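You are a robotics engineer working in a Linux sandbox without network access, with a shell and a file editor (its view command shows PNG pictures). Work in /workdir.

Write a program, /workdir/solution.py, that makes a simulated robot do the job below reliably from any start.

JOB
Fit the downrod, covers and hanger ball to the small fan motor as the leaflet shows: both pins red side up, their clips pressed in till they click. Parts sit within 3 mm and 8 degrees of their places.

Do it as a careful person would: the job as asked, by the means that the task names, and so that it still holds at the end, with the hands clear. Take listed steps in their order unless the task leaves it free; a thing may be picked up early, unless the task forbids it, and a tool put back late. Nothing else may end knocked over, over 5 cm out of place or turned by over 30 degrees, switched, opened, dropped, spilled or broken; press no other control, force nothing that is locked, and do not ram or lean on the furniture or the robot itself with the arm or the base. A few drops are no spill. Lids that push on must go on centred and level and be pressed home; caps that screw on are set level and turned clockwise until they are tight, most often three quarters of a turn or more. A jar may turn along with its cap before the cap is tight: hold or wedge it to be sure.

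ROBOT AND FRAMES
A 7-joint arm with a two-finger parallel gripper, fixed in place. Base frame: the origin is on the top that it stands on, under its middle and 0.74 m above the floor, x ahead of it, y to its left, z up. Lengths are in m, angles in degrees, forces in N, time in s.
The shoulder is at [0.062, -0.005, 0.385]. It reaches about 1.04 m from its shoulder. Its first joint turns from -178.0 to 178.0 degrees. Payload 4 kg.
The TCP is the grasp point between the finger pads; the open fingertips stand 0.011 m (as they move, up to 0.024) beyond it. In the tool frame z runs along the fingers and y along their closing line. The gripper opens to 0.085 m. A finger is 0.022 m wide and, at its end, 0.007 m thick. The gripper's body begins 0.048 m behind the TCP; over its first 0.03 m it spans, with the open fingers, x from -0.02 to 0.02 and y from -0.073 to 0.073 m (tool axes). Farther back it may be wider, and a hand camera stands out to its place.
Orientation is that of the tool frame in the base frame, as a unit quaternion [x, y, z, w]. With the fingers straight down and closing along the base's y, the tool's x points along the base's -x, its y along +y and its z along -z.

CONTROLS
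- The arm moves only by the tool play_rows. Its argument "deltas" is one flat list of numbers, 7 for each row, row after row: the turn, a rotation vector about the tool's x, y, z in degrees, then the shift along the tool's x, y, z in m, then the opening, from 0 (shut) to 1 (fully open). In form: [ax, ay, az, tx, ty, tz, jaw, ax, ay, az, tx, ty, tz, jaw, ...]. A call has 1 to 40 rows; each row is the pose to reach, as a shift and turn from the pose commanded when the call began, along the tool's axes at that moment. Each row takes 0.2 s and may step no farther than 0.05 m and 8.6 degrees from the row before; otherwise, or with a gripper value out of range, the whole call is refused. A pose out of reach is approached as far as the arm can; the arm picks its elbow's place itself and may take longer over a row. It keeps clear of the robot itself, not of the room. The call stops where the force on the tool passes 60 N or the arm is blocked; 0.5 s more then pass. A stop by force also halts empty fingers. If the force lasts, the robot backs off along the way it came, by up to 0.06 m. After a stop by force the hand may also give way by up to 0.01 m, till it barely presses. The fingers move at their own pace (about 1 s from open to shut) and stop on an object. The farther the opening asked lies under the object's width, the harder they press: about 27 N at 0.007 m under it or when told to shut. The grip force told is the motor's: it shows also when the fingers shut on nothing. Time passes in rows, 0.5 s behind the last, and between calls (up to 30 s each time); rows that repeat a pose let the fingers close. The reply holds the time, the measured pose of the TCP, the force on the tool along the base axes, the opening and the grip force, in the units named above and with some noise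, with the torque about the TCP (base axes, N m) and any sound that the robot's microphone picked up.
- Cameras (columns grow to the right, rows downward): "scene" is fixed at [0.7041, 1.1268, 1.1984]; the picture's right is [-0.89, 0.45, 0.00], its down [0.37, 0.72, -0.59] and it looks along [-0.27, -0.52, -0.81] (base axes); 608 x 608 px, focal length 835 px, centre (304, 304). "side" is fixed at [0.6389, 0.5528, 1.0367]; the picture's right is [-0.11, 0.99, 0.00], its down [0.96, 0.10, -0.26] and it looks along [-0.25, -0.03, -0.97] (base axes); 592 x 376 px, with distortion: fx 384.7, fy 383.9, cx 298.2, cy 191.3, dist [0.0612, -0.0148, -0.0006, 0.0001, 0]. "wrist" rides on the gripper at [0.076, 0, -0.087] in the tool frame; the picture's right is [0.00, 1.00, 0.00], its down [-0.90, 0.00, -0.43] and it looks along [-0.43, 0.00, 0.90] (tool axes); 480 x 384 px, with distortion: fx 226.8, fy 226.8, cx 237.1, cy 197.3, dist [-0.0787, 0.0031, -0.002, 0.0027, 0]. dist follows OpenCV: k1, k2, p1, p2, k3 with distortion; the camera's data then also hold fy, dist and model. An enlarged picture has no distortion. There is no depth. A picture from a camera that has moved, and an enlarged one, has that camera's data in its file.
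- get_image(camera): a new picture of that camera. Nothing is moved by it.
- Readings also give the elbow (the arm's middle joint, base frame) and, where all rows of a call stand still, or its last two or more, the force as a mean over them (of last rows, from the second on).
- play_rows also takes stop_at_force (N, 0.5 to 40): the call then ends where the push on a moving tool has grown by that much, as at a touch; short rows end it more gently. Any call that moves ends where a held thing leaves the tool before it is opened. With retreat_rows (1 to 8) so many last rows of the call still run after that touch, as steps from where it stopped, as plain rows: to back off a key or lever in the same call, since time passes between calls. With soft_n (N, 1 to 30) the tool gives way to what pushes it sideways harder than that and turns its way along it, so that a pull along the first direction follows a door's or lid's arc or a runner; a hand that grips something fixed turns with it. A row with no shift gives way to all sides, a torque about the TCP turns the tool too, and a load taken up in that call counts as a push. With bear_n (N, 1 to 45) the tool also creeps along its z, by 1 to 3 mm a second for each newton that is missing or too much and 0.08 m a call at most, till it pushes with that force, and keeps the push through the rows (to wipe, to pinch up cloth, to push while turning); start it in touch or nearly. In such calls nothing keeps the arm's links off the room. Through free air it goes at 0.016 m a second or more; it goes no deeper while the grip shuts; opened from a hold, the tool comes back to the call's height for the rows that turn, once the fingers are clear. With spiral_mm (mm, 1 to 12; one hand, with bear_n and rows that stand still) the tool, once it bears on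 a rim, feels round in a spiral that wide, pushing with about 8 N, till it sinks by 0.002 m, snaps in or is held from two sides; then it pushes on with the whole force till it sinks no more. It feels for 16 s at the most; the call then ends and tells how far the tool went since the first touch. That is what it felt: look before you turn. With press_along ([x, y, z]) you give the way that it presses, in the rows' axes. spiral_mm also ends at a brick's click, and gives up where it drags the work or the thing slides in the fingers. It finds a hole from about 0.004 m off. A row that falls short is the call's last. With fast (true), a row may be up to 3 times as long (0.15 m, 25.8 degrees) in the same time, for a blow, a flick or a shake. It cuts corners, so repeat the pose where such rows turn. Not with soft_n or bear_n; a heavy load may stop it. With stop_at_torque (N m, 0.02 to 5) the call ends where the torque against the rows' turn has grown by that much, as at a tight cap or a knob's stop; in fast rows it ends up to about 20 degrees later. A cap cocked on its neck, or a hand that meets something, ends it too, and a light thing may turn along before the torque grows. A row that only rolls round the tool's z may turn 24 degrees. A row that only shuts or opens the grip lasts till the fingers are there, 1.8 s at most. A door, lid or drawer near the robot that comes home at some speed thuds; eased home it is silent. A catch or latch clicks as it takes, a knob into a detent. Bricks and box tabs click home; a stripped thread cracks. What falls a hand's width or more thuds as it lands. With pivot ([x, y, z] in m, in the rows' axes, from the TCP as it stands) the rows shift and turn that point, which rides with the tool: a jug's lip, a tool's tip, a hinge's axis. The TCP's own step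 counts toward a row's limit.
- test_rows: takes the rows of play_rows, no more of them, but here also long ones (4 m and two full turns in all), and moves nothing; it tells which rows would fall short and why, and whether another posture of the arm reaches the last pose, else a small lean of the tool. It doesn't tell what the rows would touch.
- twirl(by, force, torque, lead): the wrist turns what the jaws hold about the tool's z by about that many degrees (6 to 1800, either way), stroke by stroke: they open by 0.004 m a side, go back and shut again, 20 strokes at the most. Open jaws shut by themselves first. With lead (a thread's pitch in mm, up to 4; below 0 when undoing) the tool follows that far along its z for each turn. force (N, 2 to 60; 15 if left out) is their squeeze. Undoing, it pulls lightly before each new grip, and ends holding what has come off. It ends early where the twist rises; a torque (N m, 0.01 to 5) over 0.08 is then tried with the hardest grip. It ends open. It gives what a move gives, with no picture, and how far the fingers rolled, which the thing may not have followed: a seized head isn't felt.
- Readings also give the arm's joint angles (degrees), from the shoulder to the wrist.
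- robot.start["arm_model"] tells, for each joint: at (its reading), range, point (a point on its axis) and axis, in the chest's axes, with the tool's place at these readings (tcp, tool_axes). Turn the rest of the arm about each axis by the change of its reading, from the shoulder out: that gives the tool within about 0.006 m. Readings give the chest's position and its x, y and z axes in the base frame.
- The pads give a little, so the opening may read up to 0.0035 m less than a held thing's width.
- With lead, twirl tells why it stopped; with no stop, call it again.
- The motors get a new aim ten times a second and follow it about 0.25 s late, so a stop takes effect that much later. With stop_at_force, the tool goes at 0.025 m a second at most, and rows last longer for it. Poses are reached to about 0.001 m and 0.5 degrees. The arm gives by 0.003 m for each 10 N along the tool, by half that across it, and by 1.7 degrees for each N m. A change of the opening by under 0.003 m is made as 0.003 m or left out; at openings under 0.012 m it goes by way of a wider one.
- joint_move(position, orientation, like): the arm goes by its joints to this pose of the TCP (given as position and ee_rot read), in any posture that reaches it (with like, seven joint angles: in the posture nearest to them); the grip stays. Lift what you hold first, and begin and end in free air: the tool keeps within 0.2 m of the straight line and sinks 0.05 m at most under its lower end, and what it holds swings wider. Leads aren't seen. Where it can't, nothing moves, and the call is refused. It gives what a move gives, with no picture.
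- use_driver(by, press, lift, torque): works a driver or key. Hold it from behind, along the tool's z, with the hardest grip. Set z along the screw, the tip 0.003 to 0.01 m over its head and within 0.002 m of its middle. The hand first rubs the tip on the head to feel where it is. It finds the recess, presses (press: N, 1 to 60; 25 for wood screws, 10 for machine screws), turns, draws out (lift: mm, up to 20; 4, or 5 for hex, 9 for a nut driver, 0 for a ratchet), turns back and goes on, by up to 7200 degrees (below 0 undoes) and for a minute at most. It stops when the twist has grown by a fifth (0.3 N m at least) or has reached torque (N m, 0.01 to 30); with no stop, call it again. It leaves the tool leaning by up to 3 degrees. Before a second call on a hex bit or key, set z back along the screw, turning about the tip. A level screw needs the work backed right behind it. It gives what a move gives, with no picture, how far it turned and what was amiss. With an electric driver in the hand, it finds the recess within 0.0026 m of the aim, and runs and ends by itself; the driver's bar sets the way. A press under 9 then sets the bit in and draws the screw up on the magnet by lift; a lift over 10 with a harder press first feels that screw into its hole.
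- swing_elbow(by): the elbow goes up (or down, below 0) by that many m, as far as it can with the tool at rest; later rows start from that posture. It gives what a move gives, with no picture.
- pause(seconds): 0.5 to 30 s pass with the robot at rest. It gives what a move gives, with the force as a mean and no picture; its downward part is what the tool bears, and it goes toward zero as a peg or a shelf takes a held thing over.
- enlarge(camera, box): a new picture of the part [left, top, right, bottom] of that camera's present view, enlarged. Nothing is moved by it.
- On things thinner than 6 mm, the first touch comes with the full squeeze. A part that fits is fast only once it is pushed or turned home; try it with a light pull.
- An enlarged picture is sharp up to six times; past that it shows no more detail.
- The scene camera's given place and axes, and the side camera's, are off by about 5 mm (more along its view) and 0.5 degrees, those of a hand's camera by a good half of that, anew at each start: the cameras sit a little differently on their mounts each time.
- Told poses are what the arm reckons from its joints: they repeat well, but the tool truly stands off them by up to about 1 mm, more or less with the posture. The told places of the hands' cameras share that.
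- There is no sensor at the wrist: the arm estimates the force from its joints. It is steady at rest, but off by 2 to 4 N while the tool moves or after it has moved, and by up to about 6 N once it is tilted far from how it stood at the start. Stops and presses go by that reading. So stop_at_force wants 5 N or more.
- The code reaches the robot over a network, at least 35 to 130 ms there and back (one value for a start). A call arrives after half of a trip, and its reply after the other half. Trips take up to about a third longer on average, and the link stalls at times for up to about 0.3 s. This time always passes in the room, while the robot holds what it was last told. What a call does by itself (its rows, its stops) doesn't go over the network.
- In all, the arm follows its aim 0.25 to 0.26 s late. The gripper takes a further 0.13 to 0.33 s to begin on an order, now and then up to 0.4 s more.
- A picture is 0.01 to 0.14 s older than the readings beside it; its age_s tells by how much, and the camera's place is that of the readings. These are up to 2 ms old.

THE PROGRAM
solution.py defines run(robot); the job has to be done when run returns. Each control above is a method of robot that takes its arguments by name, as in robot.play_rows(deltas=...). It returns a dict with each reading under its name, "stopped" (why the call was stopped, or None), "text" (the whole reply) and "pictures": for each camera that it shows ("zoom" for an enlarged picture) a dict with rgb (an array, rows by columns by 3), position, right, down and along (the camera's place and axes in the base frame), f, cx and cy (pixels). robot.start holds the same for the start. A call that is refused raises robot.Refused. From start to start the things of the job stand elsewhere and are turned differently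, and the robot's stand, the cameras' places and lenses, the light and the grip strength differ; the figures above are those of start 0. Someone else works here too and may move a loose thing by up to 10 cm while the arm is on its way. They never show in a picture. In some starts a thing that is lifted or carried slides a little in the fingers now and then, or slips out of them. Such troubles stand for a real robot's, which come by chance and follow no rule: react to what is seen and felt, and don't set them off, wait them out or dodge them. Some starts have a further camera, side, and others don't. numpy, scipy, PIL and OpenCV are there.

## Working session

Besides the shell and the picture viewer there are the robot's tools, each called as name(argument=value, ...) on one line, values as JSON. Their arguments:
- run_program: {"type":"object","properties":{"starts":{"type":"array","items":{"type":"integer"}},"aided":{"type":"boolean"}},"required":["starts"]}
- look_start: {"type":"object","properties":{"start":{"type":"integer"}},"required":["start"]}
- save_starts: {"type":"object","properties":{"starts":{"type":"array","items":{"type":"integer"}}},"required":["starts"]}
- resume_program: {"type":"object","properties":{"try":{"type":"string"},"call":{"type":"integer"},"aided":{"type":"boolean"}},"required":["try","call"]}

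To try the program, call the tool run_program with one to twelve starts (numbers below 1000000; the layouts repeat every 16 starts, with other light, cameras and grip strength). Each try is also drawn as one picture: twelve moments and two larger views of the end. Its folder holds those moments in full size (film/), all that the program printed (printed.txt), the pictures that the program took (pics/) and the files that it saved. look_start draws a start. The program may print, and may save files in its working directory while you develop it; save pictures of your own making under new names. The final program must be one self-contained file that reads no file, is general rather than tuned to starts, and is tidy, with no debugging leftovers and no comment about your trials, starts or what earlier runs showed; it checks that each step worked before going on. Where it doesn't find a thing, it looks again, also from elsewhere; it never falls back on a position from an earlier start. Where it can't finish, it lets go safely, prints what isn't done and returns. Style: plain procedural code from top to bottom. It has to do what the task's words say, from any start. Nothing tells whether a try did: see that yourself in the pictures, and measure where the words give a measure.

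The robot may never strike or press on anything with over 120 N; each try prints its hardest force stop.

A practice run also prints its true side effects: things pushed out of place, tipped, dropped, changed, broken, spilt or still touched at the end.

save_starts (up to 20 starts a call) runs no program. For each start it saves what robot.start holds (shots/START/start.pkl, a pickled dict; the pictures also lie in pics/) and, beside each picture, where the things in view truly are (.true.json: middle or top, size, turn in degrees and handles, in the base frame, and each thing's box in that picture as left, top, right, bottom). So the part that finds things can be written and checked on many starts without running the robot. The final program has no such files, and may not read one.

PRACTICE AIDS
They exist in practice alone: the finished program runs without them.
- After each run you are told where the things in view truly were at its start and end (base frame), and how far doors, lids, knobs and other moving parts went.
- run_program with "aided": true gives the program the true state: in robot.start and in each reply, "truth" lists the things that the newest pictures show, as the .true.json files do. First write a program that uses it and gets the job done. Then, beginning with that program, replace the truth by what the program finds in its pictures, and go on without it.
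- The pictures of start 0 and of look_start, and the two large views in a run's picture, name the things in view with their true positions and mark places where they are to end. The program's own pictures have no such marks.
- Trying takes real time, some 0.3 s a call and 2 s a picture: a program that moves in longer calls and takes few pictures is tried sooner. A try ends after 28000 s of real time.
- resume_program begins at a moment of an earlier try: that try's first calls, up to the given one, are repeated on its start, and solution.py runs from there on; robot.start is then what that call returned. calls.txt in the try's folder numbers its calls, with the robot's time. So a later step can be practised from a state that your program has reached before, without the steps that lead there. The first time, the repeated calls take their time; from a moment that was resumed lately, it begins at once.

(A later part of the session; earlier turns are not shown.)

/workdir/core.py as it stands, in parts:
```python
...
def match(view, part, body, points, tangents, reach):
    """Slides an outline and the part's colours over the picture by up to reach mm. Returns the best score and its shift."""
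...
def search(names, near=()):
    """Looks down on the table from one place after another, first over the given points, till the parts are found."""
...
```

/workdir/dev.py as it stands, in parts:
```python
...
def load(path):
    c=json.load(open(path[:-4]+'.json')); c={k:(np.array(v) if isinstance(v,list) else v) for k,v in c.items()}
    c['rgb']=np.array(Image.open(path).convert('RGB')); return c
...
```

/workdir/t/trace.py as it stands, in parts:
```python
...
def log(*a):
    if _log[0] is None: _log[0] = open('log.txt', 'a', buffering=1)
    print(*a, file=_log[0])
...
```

```bash
cd /workdir && python3 -m t.press3 027_start{203,204,208,209,210,211}
```

```text
027_start203
    >> click_home lower clip
       l len 3.4 w 1.3 lean 32 NO  1.0:1/-3/1 2.1:1/-2/2 4.4:-1/0/3 5.0:1/0/2 4.7:-0/-2/2
    TRUE spring clip [-20.2   4.1 117.8] yaw -0.0 tilt 5
    >> right_pin lower clip
    >> click_home lower clip
    TROUBLE the lower clip does not find the pin's hole
    >> right_pin lower clip
    TRUE spring clip [-18.2  10.1 117.8] yaw -23.0 tilt 5
    >> click_home lower clip
    TROUBLE the lower clip does not find the pin's hole
    >> right_pin lower clip
    TRUE spring clip [-18.2  10.1 117.8] yaw -26.0 tilt 5
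    >> click_home lower clip
       l len 10.5 w 1.5 lean 32 OK  0.7:1/-0/2 0.8:1/-0/4 1.0:1/1/6 1.8:1/0/6*
    TRUE spring clip [-42.2   8.1  83.8] yaw -174.0 tilt 96
    TRUE spring clip [-18.2   9.1 117.8] yaw 4.0 tilt 4
    >> right_pin lower clip
    TRUE spring clip [-42.2   8.1  83.8] yaw -174.0 tilt 96
    TRUE spring clip [-20.2  10.1 116.8] yaw 4.0 tilt 0
    DONE lower clip [-1.4  1.1  3.8] [-18.8   6.9  96.7] [ 4.2  0.1 -0.7]
    TROUBLE the upper pin could not be fitted
027_start204
    TROUBLE the lower pin slipped out of the fingers
    TROUBLE the lower pin slipped out of the fingers
    TROUBLE the lower pin slipped out of the fingers
    >> click_home lower clip
       l len 2.2 w 1.1 lean 32 NO  3.0:-1/2/0
    TRUE spring clip [-18.2   5.2 117.9] yaw -18.2 tilt 9
    >> square_up lower clip
    TRUE spring clip [-19.7   5.2 117.9] yaw -5.2 tilt 7
    >> square_up lower clip
    TRUE spring clip [-19.6   6.6 117.9] yaw 1.8 tilt 17
    >> right_pin lower clip
    TRUE spring clip [-22.5   3.8 117.9] yaw 23.8 tilt 6
    >> square_up lower clip
    TRUE spring clip [-20.4   4.5 117.9] yaw 2.8 tilt 7
    >> press_from_above lower clip
       l len 7.2 w 3.6 lean  6 OK  0.8:-1/2/1 1.4:0/1/3 1.7:-1/2/6 1.7:-1/2/6 1.9:-1/1/9 2.2:-2/2/10 2.2:-2/3/12 2.0:-2/2/13 2.7:-3/4/14 3.2:-2/4/14*
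    TRUE spring clip [-18.2   3.8 116.9] yaw 1.8 tilt 1
    DONE lower clip [-0.3  0.7  3.5] [-17.8   0.1  96.7] [ 2.5 -0.3 -1. ]
    TROUBLE the upper pin slipped out of the fingers
    TROUBLE the upper pin is not seen where it was
    TROUBLE the upper pin slipped out of the fingers
    TROUBLE not found: upper pin
027_start208
    >> click_home lower clip
       l len 2.9 w 1.3 lean 32 NO  
    TRUE spring clip [-19.8   3.9 118. ] yaw 2.9 tilt 4
    >> press_from_above lower clip
       l len 6.8 w 4.5 lean  4 OK  2.9:0/-0/3 3.2:-0/0/5 3.5:-0/1/6 3.5:-0/1/7 4.3:-2/2/6*
    TRUE spring clip [-19.8   3.9 117. ] yaw 0.9 tilt 4
    >> right_pin lower clip
    TRUE spring clip [-19.8   2.9 117. ] yaw 0.9 tilt 0
    DONE lower clip [0.  0.3 3.2] [-21.2   0.6  96.7] [-2.6  0.6 -0.7]
    TROUBLE the canopy slipped out of the fingers
    TROUBLE the canopy slipped out of the fingers
    >> click_home upper clip
       u len 1.7 w 1.3 lean  1 NO  
    TRUE spring clip [-19.8   5.  238. ] yaw 2.9 tilt 4
    >> press_from_above upper clip
       u len 7.2 w 4.0 lean  0 NO  1.3:2/0/0 2.7:0/1/1 4.1:0/1/2 6.0:2/-1/0 7.1:2/-1/0 8.1:1/1/1 -44.3:2/0/-1
    TROUBLE the upper clip did not click
    >> right_pin upper clip
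    TRUE spring clip [-17.8   1.  239. ] yaw -14.1 tilt 5
    >> click_home upper clip
       u len 5.1 w 1.3 lean  0 NO  1.3:-0/1/2 1.4:-0/1/4 1.4:-1/1/5 1.5:-1/1/7 1.7:-1/1/8 1.8:-1/1/11 2.3:-2/1/12 2.7:-2/2/13 4.7:-1/3/12 4.5:-0/1/4 4.5:-0/1/3
    TRUE spring clip [-18.8   4.  238. ] yaw 7.9 tilt 5
    >> square_up upper clip
    TRUE spring clip [-16.8   4.  238. ] yaw -22.1 tilt 6
    >> right_pin upper clip
    TRUE spring clip [-18.8   4.  238. ] yaw -19.1 tilt 6
    >> square_up upper clip
    TRUE spring clip [-19.8   4.  238. ] yaw -0.1 tilt 5
    >> press_from_above upper clip
       u len 7.0 w 4.0 lean  0 NO  3.1:-1/0/1 4.6:-0/0/3 5.0:-1/1/3 6.5:-1/2/1 -4.4:-1/0/-1 -43.5:1/-1/-1
    TROUBLE the upper clip did not click
    >> right_pin upper clip
    TROUBLE there is no way to take the upper pin
027_start209
    >> click_home lower clip
       l len 1.3 w 1.2 lean 20 NO  1.8:1/-2/-1
    TRUE spring clip [-31.  -16.   84.8] yaw -126.9 tilt 95
    TROUBLE there is no way to take the lower clip
027_start210
    >> click_home lower clip
       l len 4.1 w 1.3 lean 40 NO  2.5:2/1/1 3.5:2/2/-1 3.6:1/2/0 4.0:1/3/0
    TRUE spring clip [-20.6   4.5 117.9] yaw -10.1 tilt 4
    >> square_up lower clip
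    TRUE spring clip [-20.6   4.5 117.9] yaw -2.1 tilt 5
    >> press_from_above lower clip
       l len 7.3 w 3.5 lean 10 OK  1.0:0/-2/0 1.5:-0/-2/0 1.7:0/-1/2 2.1:1/-1/3 1.9:1/-0/5 2.4:0/0/6 2.6:-0/1/8 2.7:0/1/9 2.7:0/1/10 3.0:0/1/12 3.4:-1/2/14*
    TRUE spring clip [-19.6   3.5 116.9] yaw -3.1 tilt 1
    DONE lower clip [-0.2  0.3  3.5] [-19.1   0.   96.7] [-3.5 -0.1 -1.4]
    TROUBLE the canopy slipped out of the fingers
    TRUE spring clip [-19.6   3.5 116.9] yaw -3.1 tilt 0
    >> click_home upper clip
       u len 3.2 w 1.3 lean  0 NO  3.2:1/1/-2 4.2:3/0/-1 4.0:2/1/-2
    TRUE spring clip [-21.6   4.5 237.9] yaw -0.1 tilt 4
    >> press_from_above upper clip
       u len 7.0 w 3.8 lean  0 NO  2.0:-0/-1/-2 2.9:-0/0/-2 3.2:-0/0/2 5.0:0/0/3 7.4:2/-2/-2 -5.4:0/-2/0
    TROUBLE the upper clip did not click
    >> right_pin upper clip
    TRUE spring clip [-23.6   1.5 237.9] yaw 19.9 tilt 5
    >> click_home upper clip
       u len 6.0 w 1.3 lean  0 NO  1.6:0/-0/2 1.8:1/0/4 1.9:0/-1/7 2.0:0/-0/8 2.4:-0/-1/9 2.7:-0/-0/11 3.7:-0/-0/10 3.3:-0/-0/5 3.3:-0/-1/5
    TRUE spring clip [-19.6   3.5 237.9] yaw -2.1 tilt 6
    >> press_from_above upper clip
       u len 7.0 w 4.8 lean  0 NO  1.2:-1/-1/-1 2.3:-2/-0/2 2.5:-3/-0/2 2.7:-4/0/4 3.1:-4/1/6 8.5:-4/-1/1 -3.7:-3/0/-1 -44.0:-1/-0/-2
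    TROUBLE the upper clip did not click
    >> right_pin upper clip
    TRUE spring clip [-18.6   1.5 238.9] yaw -20.1 tilt 6
    >> click_home upper clip
       u len 5.1 w 1.3 lean  2 OK  0.8:1/1/1 1.4:2/2/3 1.5:-0/1/5 1.7:-1/1/5 1.8:-1/1/6 1.9:-1/1/7 2.2:-1/1/9 5.1:-2/0/7*
    TRUE spring clip [-20.6   1.5 236.9] yaw -1.1 tilt 1
    DONE upper clip [-0.3  0.2  1.1] [-20.9  -3.6 217.3] [-1.6  0.3 -1.1]
027_start211
    >> click_home lower clip
       l len 2.7 w 1.2 lean 31 NO  0.9:-1/-1/-1 1.8:-1/-1/-1 3.3:-1/0/-1 3.2:-1/-1/-2 3.2:-1/-1/-2
    TRUE spring clip [-20.9   3.5 118.3] yaw 2.2 tilt 3
    >> press_from_above lower clip
       l len 7.8 w 3.6 lean  4 OK  4.9:-0/2/3 4.9:-0/1/3 5.1:-0/1/5 5.3:-0/2/7 5.5:-0/2/10 5.8:-1/3/12 8.1:-1/2/11*
    TRUE spring clip [-19.5   3.5 117.3] yaw 1.2 tilt 3
    >> right_pin lower clip
    TRUE spring clip [-20.9   3.5 117.3] yaw 1.2 tilt 0
    DONE lower clip [-1.5  0.6  0.7] [-20.8  -0.6  96.7] [ 1.2  0.4 -0.4]
    >> click_home upper clip
       u len 2.8 w 1.2 lean  0 NO  
    TRUE spring clip [-20.2   2.9 238.3] yaw 3.2 tilt 4
    >> press_from_above upper clip
       u len 6.4 w 4.4 lean  0 NO  3.5:0/-0/3 4.3:-1/0/3 5.1:-1/0/3 6.1:-1/1/4 -2.7:1/-1/-3 -43.2:1/0/-2
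    TROUBLE the upper clip did not click
    >> right_pin upper clip
    TRUE spring clip [-20.9  10.6 226.3] yaw 2.2 tilt 77
    >> right_pin upper clip
    TRUE spring clip [-16.    1.4 168.3] yaw -27.8 tilt 110
    >> right_pin upper clip
    >> right_pin upper clip
    TRUE spring clip [-16.7   5.  168.3] yaw -29.8 tilt 110
    TROUBLE there is no way to take the upper clip
```

```bash
cd /workdir && cat src/b_shapes2.py | sed -n 1,88p && cat > t/tr3.py <<'EOF'
# truth of pin and clip at each wrist view, with moves, around the nth match of a pattern
import pickle,sys,re,numpy as np
run,pat,nth,count=sys.argv[1],sys.argv[2],int(sys.argv[3]),int(sys.argv[4])
L=open(f'runs/{run}/log.txt').read().split('\n')
i=[k for k,l in enumerate(L) if pat in l][nth-1]; last=''; out=0
for l in L[i:]:
    s=None
    if l.startswith('>>') or l.startswith('TROUBLE'): s=l.strip()[:60]
    if ' play_' in l:
        v=re.findall(r'\[([^\]]*)\]',l); p,e,F=[np.array(x.split(),float) for x in v[:3]]
        s='  mv %s %s F %s w %s %s'%(p.tolist(),e.tolist(),F.tolist(),re.search(r' w ([\d.]+)',l)[1],'STOP' if 'STOP' in l else 'snap' if 'snap' in l else '')
    m=re.search(r'(\w+ clip) change.*now (.*)',l)
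    if m: s='        est %s %s'%(m[1],re.sub(' +',' ',m[2]))
    m=re.match(r'\s+view (\d+) wrist',l)
    if m:
        d=pickle.load(open(f'runs/{run}/view{int(m[1]):03d}.pkl','rb')); tr=d['truth'] or []
        mo=[t for t in tr if 'motor' in t['name']]; o=[]
        if mo:
            a=np.radians(mo[0]['yaw']); R=np.array([[np.cos(a),np.sin(a),0],[-np.sin(a),np.cos(a),0],[0,0,1]])
            for t in tr:
                c=R@(np.array(t['centre'])-np.r_[mo[0]['centre'][:2],0])*1000
                if np.hypot(*c[:2])<70 and any(k in t['name'] for k in ('pin','clip')) and (c[2]>170)==('upper' in pat): o.append('%s %s t%s y%.0f'%(t['name'].split()[-1],np.round(c,1).tolist(),t.get('tilt'),(t['yaw']-mo[0]['yaw']+180)%360-180))
            s='     v'+m[1]+' '+' | '.join(o)
    if s: print(s); out+=1
    if out>=count: break
EOF
python3 -m t.tr3 027_start205 "press_from_above upper" 2 34;  python3 -m t.tr3 027_start208 "press_from_above upper" 1 30
```

```text
def motor_shape():
    return turned_shape(
        [(0, 9), (90, 9), (105, 30), (105, 52), (98, 66), (80, 76), (50, 81), (28, 82), (28, 84), (16, 84),
         (16, 123), (13.7, 123), (11.2, 120), (11.2, 91), (0, 91)], rims=(8, 10, 11, 12), flanks=(9,), pitch=1.2,
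        marks=[both_sides(rectangle(16.5, 26.5, -1.5, 1.5, 84.2, 0.5)), cross_hole(16, 3.35, LOWER_HOLE)])


def board_shape():
    lines = np.vstack([rectangle(-360, 360, -190, 130, z, 7) for z in (0, BOARD_TOP)])
    return block_shape([(-360, 360, -190, 130, -20, BOARD_TOP)], lines, pitch=50)


def holders_shape():
    """The rod's holder, the ball's peg, the clips' blocks and the two pin rests, in the kit frame."""
    x, y = ROD_HOLDER
    blocks = [(x - a, x + a, y - b, y + b, BOARD_TOP, 33) for a, b in ((19, 7), (17, 12), (12, 17), (7, 19))]
    blocks += [(x - 12, x + 12, y - 12, y + 12, BOARD_TOP, 24) for x, y in CLIP_BLOCKS]
    blocks.append((267, 283, 47, 63, BOARD_TOP, 30))
    for y in (-42, -124):
        blocks += [(159, 171, y - 9, y + 9, BOARD_TOP, 25), (191, 199, y - 4, y + 4, BOARD_TOP, 17)]
    return block_shape(blocks, pitch=20)


def rod_shape():
    line = [stroke([(10.75, y, 24), (10.75, y, 128)], 2.5) for y in (-0.8, 0.8)]
    return turned_shape([(8.4, 0), (10.65, 0), (10.65, ROD_LENGTH - 0.4), (10.4, ROD_LENGTH), (8.4, ROD_LENGTH)],
                        rims=(1, 3, 4), flanks=(1,),
                        marks=[both_sides(np.vstack(line)), cross_hole(10.65, 3.35, 16), cross_hole(10.65, 3.35, 136)])


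def cover_shape():
    return turned_shape([(41, 0), (43.2, 0), (41.2, 8), (40.2, 18), (39.2, 35), (37.2, 52), (32.7, 62), (18, 62), (18, 79.5),
                         (13.55, 88), (11.6, 88), (11.6, 62), (14, 58), (30, 58), (35, 35)],
                        rims=(1, 6, 9, 10), flanks=(1, 2, 3, 4, 5, 7, 8))


def ring_shape():
    return turned_shape([(20.5, 0), (29, 0), (29, 10), (20.5, 10), (18.7, 8), (18.7, 2)],
                        rims=(0, 1, 2, 3, 4, 5), flanks=(1,), pitch=1.0)


def canopy_shape():
    return turned_shape([(19, 0), (27.05, 0), (27.05, 13), (39.5, 20), (51, 30), (56.4, 41), (60.15, 52), (58.7, 52), (53, 41),
                         (47, 31.5), (37, 22.5), (26, 15), (24, 3), (19, 2)], rims=(1, 6, 13), flanks=(1, 2, 3, 4, 5))


def ball_shape():
    return turned_shape([(11.2, 0), (16.7, 0), (21, 8), (23.1, 18.8), (16, 18.8), (16, 50.2), (15, 51.2), (6.9, 51.2),
                         (6.9, 48), (11.2, 48)], rims=(3, 6, 7), flanks=(1, 2, 4), pitch=1.2,
                        marks=[both_sides(rectangle(8.1, 14.3, -1.6, 1.6, 51.4, 0.5)), cross_hole(16, 3.3, BALL_HOLE)])


def pin_shape():
    """Origin where the shank leaves the head; the shank runs along -x and the red face looks along z."""
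    shank = turned_shape([(0, -PIN_LENGTH), (1.3, -PIN_LENGTH), (3, -39.4), (3, 0), (0, 0)], rims=(1,), flanks=(1, 2), pitch=0.8)
    axis, a = turn(Y, 90), np.linspace(0, 2 * np.pi, 25)
    hole = stroke(np.c_[1.62 * np.cos(a) - PIN_HOLE, 1.62 * np.sin(a), np.sqrt(9 - (1.62 * np.sin(a)) ** 2)], 9)
    head = block_shape([(0, 11, -6, 6, -7, 7)], pitch=6)
    corners = np.array([(x, y, z) for x in (0.27, 10.7) for y in (-5.75, 5.75) for z in (-6.75, 6.75)])
    edges = [stroke([corners[i], corners[i + k]], 0.8)[1:-1] for k in (1, 2, 4) for i in range(8) if not i & k]
    lines = [moved(axis, shank["lines"][::3]), hole, moved(turn(X, 180), hole), *edges,
             rectangle(0.78, 10.2, -5.25, 5.25, 7.1, 0.6)]
    return dict(lines=np.vstack(lines), flanks=shank["flanks"], axis=axis, bound=(np.array([-16.0, 0, 0]), 29.0),
                solid=lambda points: head["solid"](points) | shank["solid"](points @ axis[:3, :3]),
                distance=lambda points: np.minimum(head["distance"](points), shank["distance"](points @ axis[:3, :3])),
                skin=np.vstack([head["skin"], carry(axis, shank["skin"][::3])]))


def clip_shape():
    """Origin at the tip of the straight leg; the loop stands along z and bulges along y."""
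    course = [(0, 0), (0, 24.3), (-1.2, 27.5), (-3, 30.2), (-3.4, 33.8), (-2.8, 37.5), (0, 39.8), (3.6, 40.6), (6.9, 39.5),
              (9.4, 37), (9.8, 34), (8.8, 29.3), (6.9, 24), (1.8, 14.4), (2.2, 12.8), (4.5, 10), (4.2, 6.5), (7.2, 0)]
    wire = stroke([(0, y, z) for y, z in course], 0.6)
    return dict(block_shape([(-0.7, 0.7, -4, 10.5, 0, 41.3)], wire), wire=True, solid=lambda points: points[..., 0] > np.inf)


SHAPES = dict(motor=motor_shape(), board=board_shape(), holders=holders_shape(), rod=rod_shape(), cover=cover_shape(),
              ring=ring_shape(), canopy=canopy_shape(), ball=ball_shape(), pin=pin_shape(), clip=clip_shape())
STAND = block_shape([(-85, 140, -140, 240, 0, 115), (-90, -5, 135, 220, 100, 1200)], pitch=500)   # the robot's plate and pole

# Colours, points that have them, and the way that these must face to be seen, if any.
PAINT = dict(
    rod=[("white", circle(5, z, 4)[:, :3], None) for z in (50, 120)], cover=[("white", circle(26, 45, 10)[:, :3], None)],
    ring=[("brass", circle(24, 6, 10)[:, :3], None)], canopy=[("white", circle(44, 26, 10)[:, :3], None)],
    ball=[("black", circle(14, 25, 10)[:, :3], None), ("red", np.array([(x, 0, 51.4) for x in (-12, -10, 10, 12)]), Z)], clip=[],
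    pin=[("grey", np.outer(range(-32, -2, 6), X), None), ("other", carry(shift(-20, 0, 0) @ turn(Y, 90), circle(11, 0, 10)[:, :3]), None)] + [
        ("grey" if roll else "red", carry(turn(X, roll), circle(2, 6.5, 4)[:, :3] + 5.5 * X), turn(X, roll)[:3, 2])
        for roll in (0, 90, 180, 270)])
>> press_from_above upper clip
  mv [-61.6, 4.2, 313.9] [178.5, 25.0, -180.0] F [2.1, 1.1, -1.5] w 12.0 
  mv [-61.5, 4.3, 313.9] [178.5, 25.0, -180.0] F [2.1, 1.3, -1.7] w 4.4 
     v349 pin [0.0, 0.0, 227.0] t0 y2 | clip [-19.8, 2.8, 238.0] t5 y-4
        est upper clip [-21. -1.2 217.6] [-4.3 0.6 -4.3] misfit [1.3 0.7 5.1]
  mv [-18.9, 5.5, 297.5] [-1.6, 0.2, 179.8] F [-0.9, 2.9, -2.7] w 4.4 
     v351 pin [0.0, 0.0, 227.0] t0 y2 | clip [-19.8, 2.8, 238.0] t5 y-4
        est upper clip [-21.2 -1.3 217.5] [-3.2 1.6 -4.5] misfit [1.3 0.9 5. ]
  mv [-18.6, 5.8, 293.3] [-1.6, 0.2, 179.8] F [-0.4, 1.8, 1.0] w 4.4 STOP
>> press_down upper clip 7.25434497513632 2.5
  mv [-19.9, 3.0, 292.3] [-1.6, 0.2, 179.8] F [0.8, 1.7, 0.5] w 4.4 
  mv [-19.9, 3.0, 290.9] [-1.6, 0.2, 179.8] F [0.9, 1.6, 0.2] w 4.4 
  mv [-19.6, 4.4, 289.6] [-1.6, 0.2, 179.8] F [-0.8, 1.6, -0.0] w 4.4 
  mv [-19.4, 3.1, 288.8] [-1.6, 0.2, 179.8] F [0.4, 0.6, 1.3] w 4.4 
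  mv [-19.5, 3.3, 287.3] [-1.6, 0.2, 179.8] F [1.1, 0.3, 0.3] w 4.4 
  mv [-19.7, 3.3, 286.4] [-1.6, 0.2, 179.8] F [-0.8, 1.9, 0.1] w 4.4 
  mv [-19.6, 3.4, 284.2] [-1.6, 0.2, 179.8] F [-0.8, 2.5, -0.3] w 4.4 
  mv [-20.4, 3.0, 296.3] [-1.6, 0.1, 179.8] F [-1.6, 0.8, -2.8] w 4.4 
  mv [-20.2, 3.3, 335.8] [-1.6, 0.1, 179.8] F [1.1, 2.8, -2.1] w 4.4 
TROUBLE the upper clip did not click
>> recover upper clip
  mv [-20.6, 3.4, 386.5] [-1.6, 0.1, 179.8] F [-0.1, 0.3, -1.5] w 4.4 
     v353 pin [0.0, 0.0, 227.0] t0 y2 | clip [-19.8, 2.8, 238.0] t5 y-4
        est upper clip [-20.9 -1. 217.5] [-3.9 1. -4.3] misfit [1.2 0.7 5. ]
>> press_from_above upper clip
     v355 pin [0.0, 0.0, 227.0] t0 y2 | clip [-19.8, 2.8, 238.0] t5 y-4
        est upper clip [-20.9 -1.2 217.6] [-4.6 0.7 -4.2] misfit [1.3 0.8 5.2]
  mv [-19.7, 5.5, 297.4] [-1.6, -0.3, -180.0] F [-0.1, 0.5, 1.5] w 4.4 
     v357 pin [0.0, 0.0, 227.0] t0 y2 | clip [-19.8, 2.8, 238.0] t5 y-4
        est upper clip [-20.8 -1.2 217.6] [-4.7 0.5 -4.1] misfit [1.3 0.7 5.2]
  mv [-19.5, 5.9, 284.1] [-1.6, 0.3, 179.9] F [-0.1, 1.9, 1.4] w 4.4 
>> press_down upper clip 7.27611325017881 2.5
  mv [-19.8, 3.2, 283.1] [-1.6, 0.3, 179.9] F [0.2, 1.3, -1.1] w 4.4 
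  mv [-20.7, 4.0, 281.6] [-1.6, 0.3, 179.9] F [2.2, 0.5, -1.1] w 4.4 
>> press_from_above upper clip
  mv [-61.4, 3.1, 313.1] [-178.2, 25.0, -179.9] F [1.1, -1.0, 1.2] w 12.0 
  mv [-61.4, 3.1, 313.0] [-178.2, 25.0, -179.9] F [1.1, -1.1, 1.2] w 4.0 
     v309 pin [-1.0, -1.0, 227.0] t0 y2 | clip [-21.0, 3.0, 238.0] t4 y3
        est upper clip [-19.6 0.2 217.9] [ 2.6 -0.4 -3.9] misfit [1.2 0.9 4. ]
  mv [-19.2, 6.0, 298.1] [2.2, 0.2, 179.8] F [0.6, -0.4, 2.1] w 4.0 
     v311 pin [-1.0, -1.0, 227.0] t0 y2 | clip [-21.0, 3.0, 238.0] t4 y3
        est upper clip [-20. 0.2 217.9] [ 3.3 0.5 -3.6] misfit [1.2 0.7 4. ]
  mv [-19.2, 7.0, 284.1] [2.1, -0.1, -179.8] F [-0.7, -0.6, 2.6] w 4.0 
>> press_down upper clip 7.241379264480912 2.5
  mv [-19.6, 4.5, 282.8] [2.1, -0.2, -179.8] F [1.6, -0.4, 2.6] w 4.0 
  mv [-20.5, 5.1, 282.0] [2.1, -0.2, -179.8] F [0.3, -0.3, 3.2] w 4.0 
  mv [-19.8, 4.7, 281.4] [2.1, -0.2, -179.8] F [-0.2, 0.1, 4.0] w 4.0 
  mv [-19.7, 4.5, 280.0] [2.1, -0.2, -179.8] F [-0.4, 0.1, 4.8] w 4.5 
  mv [-19.3, 5.8, 278.1] [2.2, -0.4, -179.9] F [1.0, -1.2, 2.7] w 4.0 
  mv [-20.1, 5.1, 277.0] [2.2, -0.4, -179.9] F [1.0, -1.1, 3.0] w 4.0 
  mv [-19.8, 5.2, 276.0] [2.2, -0.4, -179.9] F [0.3, 0.0, 3.9] w 4.0 
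  mv [-19.8, 4.9, 288.3] [2.2, -0.4, -179.9] F [-0.1, -1.0, 1.3] w 4.0 
  mv [-20.1, 5.1, 328.4] [2.2, -0.5, 180.0] F [1.0, -0.3, 1.2] w 4.0 
TROUBLE the upper clip did not click
>> recover upper clip
  mv [-19.9, 5.1, 378.3] [2.2, -0.4, -179.9] F [-0.6, -2.1, 0.8] w 4.0 
     v313 pin [0.0, -4.0, 227.0] t35 y4 | clip [-21.0, 4.0, 234.0] t39 y1
        est upper clip [-20.3 -7.9 217.9] [ 0.4 -0.2 -36.6] misfit [ 0.4 9. 36.7]
>> inspect_pin upper pin
     v315 pin [0.0, -4.0, 227.0] t35 y4
     v317 pin [0.0, -4.0, 227.0] t35 y4
>> right_pin upper clip
>> pick upper pin
  mv [31.8, 1.9, 322.0] [1.6, 0.1, 179.7] F [0.3, -0.4, 2.7] w 24.0 
```

```bash
cd /workdir && python3 -m t.tr3 027_start200 "press_from_above lower" 1 44 | cut -c1-120; grep -n "snap" runs/027_start200/log.txt | cut -c1-200; tail -30 runs/027_start200/log.txt | cut -c1-160
```

```text
>> press_from_above lower clip
  mv [-61.2, 2.8, 193.2] [-178.3, 25.2, 179.9] F [-0.6, -0.7, -0.8] w 11.7 
  mv [-61.2, 2.8, 193.2] [-178.3, 25.2, 179.9] F [-0.6, -0.7, -0.8] w 3.5 
  mv [-61.8, 2.6, 280.0] [-178.4, 25.2, -180.0] F [-0.5, -0.4, -1.8] w 3.5 
  mv [-28.7, 6.7, 197.3] [1.8, -4.0, -179.9] F [-0.2, -0.1, 2.4] w 3.5 
     v152 pin [0.0, 0.0, 107.0] t2 y0 | clip [-20.5, 4.9, 118.0] t7 y1
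        est lower clip [-20.2 -1.3 97.8] [ 9.1 0.3 -7.3] misfit [ 0.6 1.9 10.5]
  mv [-29.5, 7.5, 177.0] [1.8, -4.0, -180.0] F [-0.3, -2.0, 2.0] w 3.5 
     v154 pin [0.0, 0.0, 107.0] t2 y0 | clip [-20.5, 4.9, 118.0] t7 y1
        est lower clip [-19. -3. 98.4] [ 1.4 -1.6 -10.2] misfit [ 1.1 3.1 10.3]
  mv [-28.1, 6.7, 163.7] [1.3, -4.1, 180.0] F [-1.0, 0.0, 1.2] w 3.5 
>> press_down lower clip 7.141793358343321 2.5
  mv [-27.6, 2.4, 163.2] [1.3, -4.1, 180.0] F [-0.4, 0.4, 0.2] w 3.5 
  mv [-28.2, 3.1, 161.9] [1.3, -4.1, 180.0] F [0.3, 0.1, 1.3] w 3.5 
  mv [-27.4, 1.7, 162.0] [1.3, -4.0, -179.9] F [0.0, 1.0, 3.3] w 3.5 
  mv [-27.2, 2.6, 161.5] [1.3, -4.1, -179.9] F [0.0, 0.8, 4.6] w 3.5 
  mv [-27.6, 2.8, 161.2] [1.4, -4.3, -180.0] F [0.2, 1.3, 6.3] w 3.5 
  mv [-26.7, 2.6, 161.1] [1.4, -4.4, -179.9] F [-0.4, 1.9, 7.9] w 3.5 
  mv [-27.4, 2.4, 160.9] [1.4, -4.5, -179.9] F [0.4, 2.3, 9.7] w 3.5 
  mv [-27.6, 2.4, 160.7] [1.5, -4.6, -179.6] F [0.8, 2.9, 11.4] w 3.9 
  mv [-27.1, 3.0, 160.2] [1.5, -4.8, -179.6] F [0.5, 3.3, 13.3] w 3.9 
  mv [-30.6, 1.9, 151.7] [1.5, -4.0, -179.6] F [0.2, -0.5, -0.9] w 3.5 
  mv [-30.3, 1.9, 164.0] [1.4, -4.2, -179.7] F [-0.5, 0.1, -2.4] w 3.5 
  mv [-36.0, 0.4, 204.0] [1.4, -4.2, -179.7] F [-0.4, 0.0, -1.0] w 3.5 
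TROUBLE the lower clip did not click
>> recover lower clip
  mv [-35.9, 1.3, 253.8] [1.4, -4.2, -179.7] F [-0.1, -0.6, -1.8] w 3.5 
     v156 pin [0.7, 0.7, 107.0] t65 y0 | clip [-20.5, 10.6, 107.0] t66 y-2
        est lower clip [-16.9 -0.8 100.7] [ 54.2 -0.3 -11.9] misfit [ 3.3 2.7 53.7]
>> inspect_pin lower pin
  mv [-36.1, 1.2, 310.6] [1.4, -4.2, -179.7] F [-0.2, -0.2, -1.4] w 3.5 
  mv [65.4, -0.0, 222.0] [1.7, 10.0, 180.0] F [-0.6, -0.6, 1.6] w 3.5 
     v158 pin [0.7, 0.7, 107.0] t65 y0 | clip [-20.5, 10.6, 107.0] t66 y-2
     v160 pin [0.7, 0.7, 107.0] t65 y0 | clip [-20.5, 10.6, 107.0] t66 y-2
>> right_pin lower clip
>> pick lower pin
  mv [65.5, -0.2, 222.4] [1.7, 9.9, 179.9] F [-0.6, -0.5, 1.6] w 22.2 
  mv [65.6, -0.4, 310.1] [1.7, 9.8, 179.9] F [0.5, -0.2, -1.6] w 22.2 
  mv [42.5, 48.1, 146.8] [-20.7, 14.4, 126.7] F [0.4, -1.8, 1.7] w 22.2 
     v162 pin [0.7, 0.7, 107.0] t65 y0 | clip [-20.5, 10.6, 107.0] t66 y-2
>> pick lower pin
     v164 pin [0.7, 0.7, 107.0] t65 y0 | clip [-20.5, 10.6, 107.0] t66 y-2
  mv [38.3, 25.5, 127.6] [-13.8, 11.6, 127.2] F [0.1, -0.4, 1.4] w 22.2 
     v166 pin [0.7, 0.7, 107.0] t65 y0 | clip [-20.5, 10.6, 107.0] t66 y-2
   view 179 scene
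OBSERVE ok ['motor'] [] 0.78 [[0.75, 0.3], [0.82, 0.21]] drift [ 0.3 -0.1  0.3] [-0.2 -0.   0.1]
      motor change [0.  0.1 0. ] [-0.6  0.  -0. ] now [ 0.5 -0.2  0. ] [ 0.2 -0.   0. ] 
 #401 enlarge wrist
   view 180 wrist
 #402 enlarge scene
   view 181 scene
OBSERVE ok ['lower pin', 'rod'] ['motor'] 0.76 [[0.81, 0.66], [0.31, 0.06]] drift [ 0.3 -0.1  0.3] [-0.2 -0.   0.1]
      lower pin change [-0.2 -0.1 -0.1] [0.7 0.  0.3] now [ 15.6  -0.2 106.1] [ 2.3  1.1 -0.1] misfit [-0.9  0.9  2.4]
      rod change [-0.1  0.  -0. ] [-1.2 -0.2 -0.2] now [ 0.8 -0.3 90.9] [-1.6 -0.4 -0.3] misfit [-0.1  0.4  1.8]
>> let_go lower pin
 #403 play_  t 616.2 [ 37.5   0.8 124.4] [   1.1   19.  -179.6] F [ 1.2  0.5 -0.5] w 23.0   
 #404 play_  t 618.6 [ 66.2   1.  165.6] [   1.1   19.  -179.6] F [-0.9 -0.6  0. ] w 23.0   
 #405 get_image wrist
TRUE cross pin [  0.5  -0.6 106.8] yaw -0.0 tilt 0
TRUE spring clip [-18.6   4.4 115.8] yaw 1.0 tilt 9
 #406 get_image scene
 #407 pause {'seconds': 0.6} t 620.2 [ 66.1   0.5 165.7] [   1.1   19.  -179.6] F [-1.  -0.7  0.2] w 23.0   
 #408 enlarge wrist
   view 182 wrist
 #409 enlarge scene
   view 183 scene
LIKELIEST lower pin of 48 q 0.79 colour 1.00 [ 16.   -0.3 106.7] [-0.1 -0.4  2.3] cpu 4
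OBSERVE ok ['lower pin', 'rod'] ['motor'] 0.77 [[0.82, 0.64], [0.72, 0.52]] drift [ 0.3 -0.5  0.2] [-0.2 -0.   0. ]
      lower pin change [ 0.6  0.2 -0.1] [-0.6 -0.3 -2.3] now [ 16.6  -0.  106.5] [-0.7 -0.7  0. ] misfit [0.1 0.5 1.1]
      rod change [ 0.  0. -0.] [1.4 0.4 0.3] now [ 0.8 -0.2 90.9] [-0.1 -0.   0. ] misfit [-0.1  0.4  0.3]
PLAN lower clip cpu 6 None
TROUBLE there is no way to take the lower clip
 #410 play_ {'stop_at_force': 15} t 634.1 [ 65.7   0.7 226.4] [   1.1   18.9 -179.6] F [ 0.1 -0.1 -0.6] w 23.0   
END real 1250
```

```bash
cd /workdir && grep -n ">>\|TROUBLE\|PLAN\|DONE\|RECOG" runs/027_start204/log.txt | cut -c1-170 | sed -n '1,400p' | awk 'NR>14' | grep -v "clip\|cover\|ring\|canopy\|ball" | head -90
```

```text
175:>> let_go rod
185:DONE rod [-0.5  0.5  0.2] [-0.8  0.4 90.5] [-0.   0.1  0. ]
187:PLAN lower pin cpu 1 None
188:PLAN lower pin cpu 1 None
189:PLAN lower pin cpu 11 ('[11.5 -0.  23.2] [180.   0. 180.]', 'w 12 cost -6', 'place [133.  -70.9  16.5] [34.8 -6.6  0. ]')
190:>> pick lower pin
211:>> lift lower pin
221:>> lay_down lower pin
224:TROUBLE the lower pin slipped out of the fingers
227:>> search
240:RECOGNISE lower pin True True [119.4  21.3  16.5] [-165.2   -6.6  180. ] cpu 2
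241:PLAN lower pin cpu 0 None
242:PLAN lower pin cpu 1 None
243:PLAN lower pin cpu 71 ('[-14.   -0.  -21.7] [ 0.  0. -0.]', 'w 6 cost 129', 'place [109.8 -92.3  16. ] [-129.6   -5.3  179.8]')
244:>> pick lower pin
264:>> lift lower pin
280:>> lay_down lower pin
293:>> let_go lower pin
303:RECOGNISE lower pin True True [109.6 -92.3  16. ] [-129.7   -5.4  179.8] cpu 2
304:PLAN lower pin cpu 0 None
305:PLAN lower pin cpu 1 None
306:PLAN lower pin cpu 42 ('[-34.9  -0.  -20.7] [-0. 55. -0.]', 'w 6 cost 58', 'place [140.  -0.  20.] [ 61.1  90.  146.2]')
307:>> pick lower pin
330:>> lift lower pin
346:>> lay_down lower pin
362:>> let_go lower pin
375:RECOGNISE lower pin True True [139.2  -0.3  20.2] [-155.2   89.8  -70.1] cpu 3
376:PLAN lower pin cpu 0 None
377:PLAN lower pin cpu 1 None
378:PLAN lower pin cpu 8 ('[-34.9   0.   20.7] [  0. -55. 180.]', 'w 6 cost 58', 'place [270.8 -93.   16.5] [-125.2   -6.6   -0. ]')
379:>> pick lower pin
398:>> lift lower pin
408:>> lay_down lower pin
424:>> let_go lower pin
436:RECOGNISE lower pin True True [270.8 -93.   17.2] [-124.8   -7.     0.1] cpu 3
437:PLAN lower pin cpu 0 None
438:PLAN lower pin cpu 1 None
439:PLAN lower pin cpu 41 ('[-34.9  -0.  -20.7] [-0. 55. -0.]', 'w 6 cost 58', 'place [140.  -0.  20.] [ 61.1  90.  146.2]')
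440:>> pick lower pin
462:>> lift lower pin
472:>> lay_down lower pin
474:TROUBLE the lower pin slipped out of the fingers
477:>> search
493:RECOGNISE lower pin True True [254.6 -65.2  16.5] [-69.2  -6.6 -90. ] cpu 3
494:PLAN lower pin cpu 0 None
495:PLAN lower pin cpu 1 None
496:PLAN lower pin cpu 18 ('[  0.7 -22.7  -0. ] [168.   0.  90.]', 'w 14 cost -3', 'place [134.  -87.7  15. ] [-29.   -4.2 -89.5]')
497:>> pick lower pin
517:>> lift lower pin
527:>> lay_down lower pin
540:>> let_go lower pin
550:RECOGNISE lower pin True True [133.3 -87.   15.4] [-28.9  -4.3 -89.4] cpu 4
551:PLAN lower pin cpu 0 None
552:PLAN lower pin cpu 1 None
553:PLAN lower pin cpu 5 ('[  5.5 -21.2  19.8] [ 90. -45. 180.]', 'w 11 cost 24', 'place [153.    9.1  16.5] [34.8 -6.6  0. ]')
554:>> pick lower pin
575:>> lift lower pin
578:TROUBLE the lower pin slipped out of the fingers
581:>> search
594:RECOGNISE lower pin True True [133.8 -85.1  16.5] [-33.2  -6.6 -90. ] cpu 3
595:PLAN lower pin cpu 0 None
596:PLAN lower pin cpu 1 None
597:PLAN lower pin cpu 4 ('[  5.5 -21.2  19.8] [ 90. -45. 180.]', 'w 11 cost 24', 'place [153.    9.1  16.5] [34.8 -6.6  0. ]')
598:>> pick lower pin
618:>> lift lower pin
628:>> lay_down lower pin
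643:>> let_go lower pin
655:RECOGNISE lower pin True True [152.7   8.5  16.2] [34.8 -6.8 -0. ] cpu 3
656:PLAN lower pin cpu 2 ('[20.9  0.  18.5] [  0.  25. 180.]', 'w 12 cost 0', 'direct short 0 roll 0')
657:>> pick lower pin
678:>> lift lower pin
725:>> slide_home lower pin
822:>> let_go lower pin
836:DONE lower pin [-0.2  0.5  0.8] [ 16.1  -0.4 106.6] [-0.9  0.3 -0.7]
1089:PLAN lower pin cpu 7 ('[20.9  0.  20.1] [  0.  25. 180.]', 'w 12 cost 6', 'direct short 0 roll 0')
1090:>> pick lower pin
1114:>> roll_upright lower pin
1132:>> slide_home lower pin
1148:>> let_go lower pin
1696:PLAN upper pin cpu 5 ('[11.5 -0.  26.2] [180.   0. 180.]', 'w 12 cost 256', 'direct short 0 roll 0')
1697:>> pick upper pin
1708:PLAN upper pin cpu 4 None
1709:PLAN upper pin cpu 14 ('[-5.6 -0.  23.8] [180.  25. 180.]', 'w 12 cost 12', 'place [ -75.8 -124.7   16.5] [74.8 -6.6 -0. ]')
1710:>> pick upper pin
1728:PLAN upper pin cpu 4 None
1729:PLAN upper pin cpu 14 ('[  5.5 -17.1  22.7] [-90.  35. 180.]', 'w 11 cost 24', 'place [ -70.8 -127.    16.5] [54.8 -6.6  0. ]')
1730:>> pick upper pin
1753:>> lift upper pin
1756:TROUBLE the upper pin slipped out of the fingers
1759:>> search
```

```bash
cd /workdir && sed -n '1730,1960p' runs/027_start204/log.txt | grep -v "enlarge\|pause\|get_image\|view.*scene" | sed 's/  */ /g; s/drift.*//' | cut -c1-175 | head -110
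```

```text
>> pick upper pin
 #836 play_ t 1534.9 [ -48.1 -136.6 53.7] [ 177. 31.1 -178.7] F [ 0.6 -0.6 -0.9] w 29.5 
 #837 play_ t 1536.1 [ -48.1 -136.6 53.7] [ 177. 31.1 -178.7] F [ 0.6 -0.6 -0.9] w 21.6 
 #838 play_ t 1537.9 [ -47.6 -136.3 129.7] [ 177. 31.1 -178.7] F [-0.4 0.1 0.1] w 21.6 
 #839 joint t 1541.8 [ -42.3 -153. 130. ] [ -90.2 32.9 -173.3] F [-1.1 -0.1 -1.2] w 21.6 [67 65 0 58 28 79 55]
 #840 play_ t 1543.0 [ -42.6 -153.4 84.8] [ -90.2 32.9 -173.3] F [-0.5 0.1 0.9] w 21.6 
 view 321 wrist
OBSERVE ok ['upper pin'] [] 0.88 [[0.86, 1.0], [0.9, 1.0]] 
 upper pin change [ 0.1 -0.1 -0.4] [-0.1 -0.5 1.1] now [ -39.7 -136.9 15.7] [-3.8 -6.2 -0.8] 
 #844 play_ {'stop_at_force': 8} t 1547.5 [ -38.9 -154. 53.4] [ -89.6 34.1 -172.8] F [-0.7 -2.3 0.6] w 21.6 
 view 323 wrist
OBSERVE ok ['upper pin'] [] 0.91 [[0.88, 1.0], [0.94, 0.58]] 
 upper pin change [0. 0.1 0.1] [-0. 0.1 1.1] now [ -39.7 -136.7 15.8] [-3.8 -6.1 0.4] 
 #848 play_ {'stop_at_force': 8} t 1552.0 [ -36.9 -155.2 38.2] [ -89.3 35.2 -172.4] F [-0.5 -1.5 0.6] w 21.6 
 #849 play_ t 1553.2 [ -36.9 -155.3 38.3] [ -89.3 35.2 -172.4] F [-0.6 -1.4 0.8] w 10.8 
>> lift upper pin
 #850 play_ {'stop_at_force': 20} t 1554.9 [ -37. -155. 52.6] [ -89.3 35.1 -172.5] F [-1.3 -1.4 -0.4] w 10.8 
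 #851 play_ t 1556.1 [ -36.9 -155.2 68.3] [ -89.3 35.1 -172.3] F [-0.1 -1.1 -1.1] w 2.5 STOP row 4: the held thing left the tool; th 
TROUBLE the upper pin slipped out of the fingers
>> recover upper pin
 #852 play_ t 1558.5 [ -37.1 -155.2 118.2] [ -89.3 35.1 -172.5] F [-1.5 -0.5 -1. ] w 2.5 
>> search
 #853 joint t 1562.2 [ -2.4 -129.5 354.2] [-174.2 -10.3 -179.8] F [-1.2 -0.2 -0.2] w 2.5 [52 24 1 86 -1 60 1]
 view 325 wrist
 view 326 wrist
LIKELIEST upper pin of 16 q 0.89 colour 0.98 [ -42.8 -154.4 15. ] [-19.4 -4.5 89.3] cpu 3
RECOGNISE upper pin True True [ -42.5 -154.4 16.5] [-21.2 -6.6 -90. ] cpu 4
PLAN upper pin cpu 0 None
PLAN upper pin cpu 3 ('[ 5.5 21.2 19.8] [-90. -45. 180.]', 'w 11 cost 24', 'place [ -84.2 -155.3 16.5] [-105.2 -6.6 0. ]')
>> pick upper pin
 #861 play_ t 1588.8 [ -2.5 -129.9 353.7] [-174. -10.1 -179.9] F [-1.2 -0.2 -0.3] w 22.3 
 #862 joint t 1592.6 [ -48.9 -173.4 81.6] [-105.1 44.4 -173.9] F [-2.1 -1. -0.3] w 22.3 [ 70 87 3 21 27 105 48]
 view 328 wrist
OBSERVE BAD ['upper pin'] [] 0.19 [[0.25, 1.0], [0.12, 0.93]] 
 upper pin change [ 0. 0. -0.] [-0. 0. 0.] now [ -42.8 -154.4 15. ] [-19.4 -4.5 89.3] 
TROUBLE the upper pin is not seen where it was
>> recover upper pin
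 #866 play_ t 1597.0 [ -49.1 -173. 131.8] [-105.1 44.4 -173.9] F [-1.3 -1.9 0.4] w 22.3 
>> search
 #867 joint t 1600.7 [ -6.1 -141.8 354.1] [-172.9 -9.8 -179.8] F [-2.3 -0.6 -1.1] w 22.3 [52 25 0 85 0 60 0]
 view 330 wrist
 view 331 wrist
LIKELIEST upper pin of 16 q 0.85 colour 0.97 [ -77.3 -111.2 15.4] [-40.5 -4.3 91.1] cpu 3
RECOGNISE upper pin True True [ -79. -111. 16.5] [-45.2 -6.6 -90. ] cpu 4
PLAN upper pin cpu 0 None
PLAN upper pin cpu 14 ('[ 5.5 26.2 11.1] [ -90. -65. -180.]', 'w 11 cost 34', 'place [ -64. -140.1 15.1] [-0.5 -4.3 91.1]')
>> pick upper pin
 #875 joint t 1638.4 [ -84.2 -120.2 86.4] [-128.6 25.8 -175.5] F [-0.9 -1.9 0.8] w 22.3 [56 81 0 26 13 96 39]
 view 333 wrist
OBSERVE ok ['upper pin'] [] 0.89 [[0.9, 1.0], [0.88, 1.0]] 
 upper pin change [ 0.8 -1.1 -1. ] [-0.3 0.3 0. ] now [ -75.9 -110.9 14.4] [-40.2 -3.9 91.1] 
 #879 play_ {'stop_at_force': 8} t 1642.8 [ -81.2 -122.1 55. ] [-128. 25.8 -175.4] F [-1.1 -1. 0.4] w 22.3 
 view 335 wrist
OBSERVE ok ['upper pin'] [] 0.85 [[0.86, 1.0], [0.84, 0.83]] 
 upper pin change [0.1 0.4 0.1] [ 0.6 -0.4 -0.5] now [ -76. -111. 14.7] [-40.6 -4.5 90.6] 
 #883 play_ {'stop_at_force': 8} t 1647.0 [ -81. -122.8 40.5] [-128.6 25.9 -175.4] F [-0.3 -1.8 -0.2] w 22.3 
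 #884 play_ t 1648.9 [ -81.1 -122.6 40.6] [-128.4 25.5 -175. ] F [-0.2 -1.6 1.4] w 10.8 
>> lift upper pin
 #885 play_ {'stop_at_force': 20} t 1650.7 [ -80.3 -122.4 55.5] [-128.4 25.5 -175. ] F [-1.1 -2.4 -0.8] w 10.8 
 #886 play_ t 1652.6 [ -80.8 -122.5 86.8] [-128.4 25.5 -175. ] F [-1.4 -0.1 -0.5] w 10.8 
 view 337 wrist
OBSERVE ok ['upper pin'] [] 0.87 [[0.85, 1.0], [0.9, 0.48]] 
 upper pin change [-0.1 -0.2 0.4] [-0.3 0.2 -0.4] now [ -76. -110.4 60.1] [-40.4 -4.2 90.3] 
>> lay_down upper pin
 #890 joint t 1656.5 [ -60.7 -152.8 87.1] [ -88.4 26.6 -174.7] F [-1.8 -1.6 -0.5] w 10.8 [65 67 0 60 25 70 59]
 view 339 wrist
OBSERVE ok ['upper pin'] [] 0.85 [[0.88, 1.0], [0.82, 0.56]] 
 upper pin change [ 0.1 -0. 0.3] [-0.1 0.1 -0.7] now [ -64.1 -139.8 60.3] [-0.7 -4.3 90.5] 
 #894 play_ {'stop_at_force': 6} t 1660.7 [ -60.3 -153. 46.4] [ -88.1 27. -174.8] F [-0.8 -1.5 1. ] w 10.8 
 #895 play_ {'stop_at_force': 6} t 1662.2 [ -61.1 -152.8 40.7] [ -88.5 26.9 -174.8] F [-1.6 -1.1 -0.6] w 10.8 
>> let_go upper pin
 #896 play_ t 1663.4 [ -61.1 -152.9 41.7] [ -88.5 26.9 -174.8] F [-1.4 -0.6 0.1] w 22.0 
 #897 play_ t 1665.8 [ -60.8 -152.8 91.6] [ -88.5 26.9 -174.8] F [-0.6 -0.1 0.5] w 22.0 
 #898 joint t 1669.8 [ -89.4 -140.8 165.9] [-173.9 -10.3 -180. ] F [-0.9 -1.2 -0.3] w 22.0 [50 48 -2 81 2 41 -1]
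 view 341 wrist
LIKELIEST upper pin of 16 q 0.93 colour 0.97 [ -65.4 -140. 15.5] [-1.3 -4.2 91.9] cpu 3
RECOGNISE upper pin True True [ -64.5 -140.4 14.7] [-0.7 -4.2 90.9] cpu 4
PLAN upper pin cpu 0 None
PLAN upper pin cpu 2 ('[ 5.5 21.2 19.8] [-90. -45. 180.]', 'w 11 cost 24', 'place [ -84.2 -155.3 16.5] [-105.2 -6.6 0. ]')
>> pick upper pin
 #902 joint t 1680.5 [ -65.2 -160.3 81. ] [ -86.8 46.6 -173.9] F [-0.8 -0.3 0.8] w 22.0 [72 79 1 44 37 87 51]
 view 343 wrist
OBSERVE ok ['upper pin'] [] 0.87 [[0.84, 1.0], [0.9, 1.0]] 
 upper pin change [ 0.9 -0.7 0.3] [ 0.4 0. -1.1] now [ -64.5 -140.3 14.8] [-1.3 -4.7 90.8] 
 #906 play_ {'stop_at_force': 8} t 1684.9 [ -61.7 -161.2 50.5] [ -86.5 45.7 -173.3] F [-1. -0.7 0.6] w 22.0 
 view 345 wrist
OBSERVE ok ['upper pin'] [] 0.89 [[0.85, 1.0], [0.92, 0.65]] 
 upper pin change [-0.1 0. -0.2] [ 0. 0.1 -0.4] now [ -64.5 -140. 14.8] [-1.2 -4.7 90.4] 
 #910 play_ {'stop_at_force': 8} t 1689.2 [ -61.3 -160.8 36.2] [ -86.4 45.2 -173.3] F [-1.8 -1.1 0.8] w 22.0 
 #911 play_ t 1690.4 [ -61.3 -160.7 36.1] [ -86.4 45.2 -173.3] F [-2. -1.1 0.8] w 10.8 
>> lift upper pin
 #912 play_ {'stop_at_force': 20} t 1692.2 [ -61.1 -160.8 49.9] [ -86.4 45.2 -173.3] F [-0. -0.8 -1.1] w 10.8 
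 #913 play_ t 1694.1 [ -61.3 -160.8 81.3] [ -86.4 45.2 -173.3] F [-1.9 -1.8 -0.9] w 10.8 
 view 347 wrist
OBSERVE ok ['upper pin'] [] 0.85 [[0.83, 0.99], [0.88, 0.66]] 
 upper pin change [0. 0.2 0.3] [-0.3 -0. -1. ] now [ -65. -140. 59.6] [-1.3 -4.5 89.4] 
>> lay_down upper pin
 #917 play_ t 1701.2 [ -60.6 -161.4 250. ] [ -86.4 45.2 -173.3] F [-1.3 -1.1 0.4] w 2.2 STOP row 8: the held thing left the tool; th {'heard': 'thud'} 
TROUBLE the upper pin slipped out of the fingers
>> recover upper pin
 #918 play_ t 1703.6 [ -60.4 -160.8 300.3] [ -86.4 45.1 -173.2] F [-0.6 -0.1 1.2] w 2.2 {'heard': 'thud, thud'} 
>> search
 #919 joint t 1708.0 [ -27.8 -134.8 354. ] [-174. -9.8 179.8] F [-1.2 0.2 0.1] w 2.2 [50 28 -1 80 1 62 -1]
 view 349 wrist
 view 350 wrist
LIKELIEST upper pin of 112 q 0.50 colour 0.65 [ -4.6 -182.8 15.5] [-130.3 88.9 -39.3] cpu 5
RECOGNISE upper pin False True [ -11.4 -178. 20. ] [ 61.1 90. -25.8] cpu 6
 view 352 wrist
LIKELIEST upper pin of 112 q 0.36 colour 0.88 [ -51.5 -181.8 19.2] [-86. 88.9 5.2] cpu 4
RECOGNISE upper pin False True [ -32.6 -178.8 20. ] [ 61.1 90. -121.8] cpu 5
```

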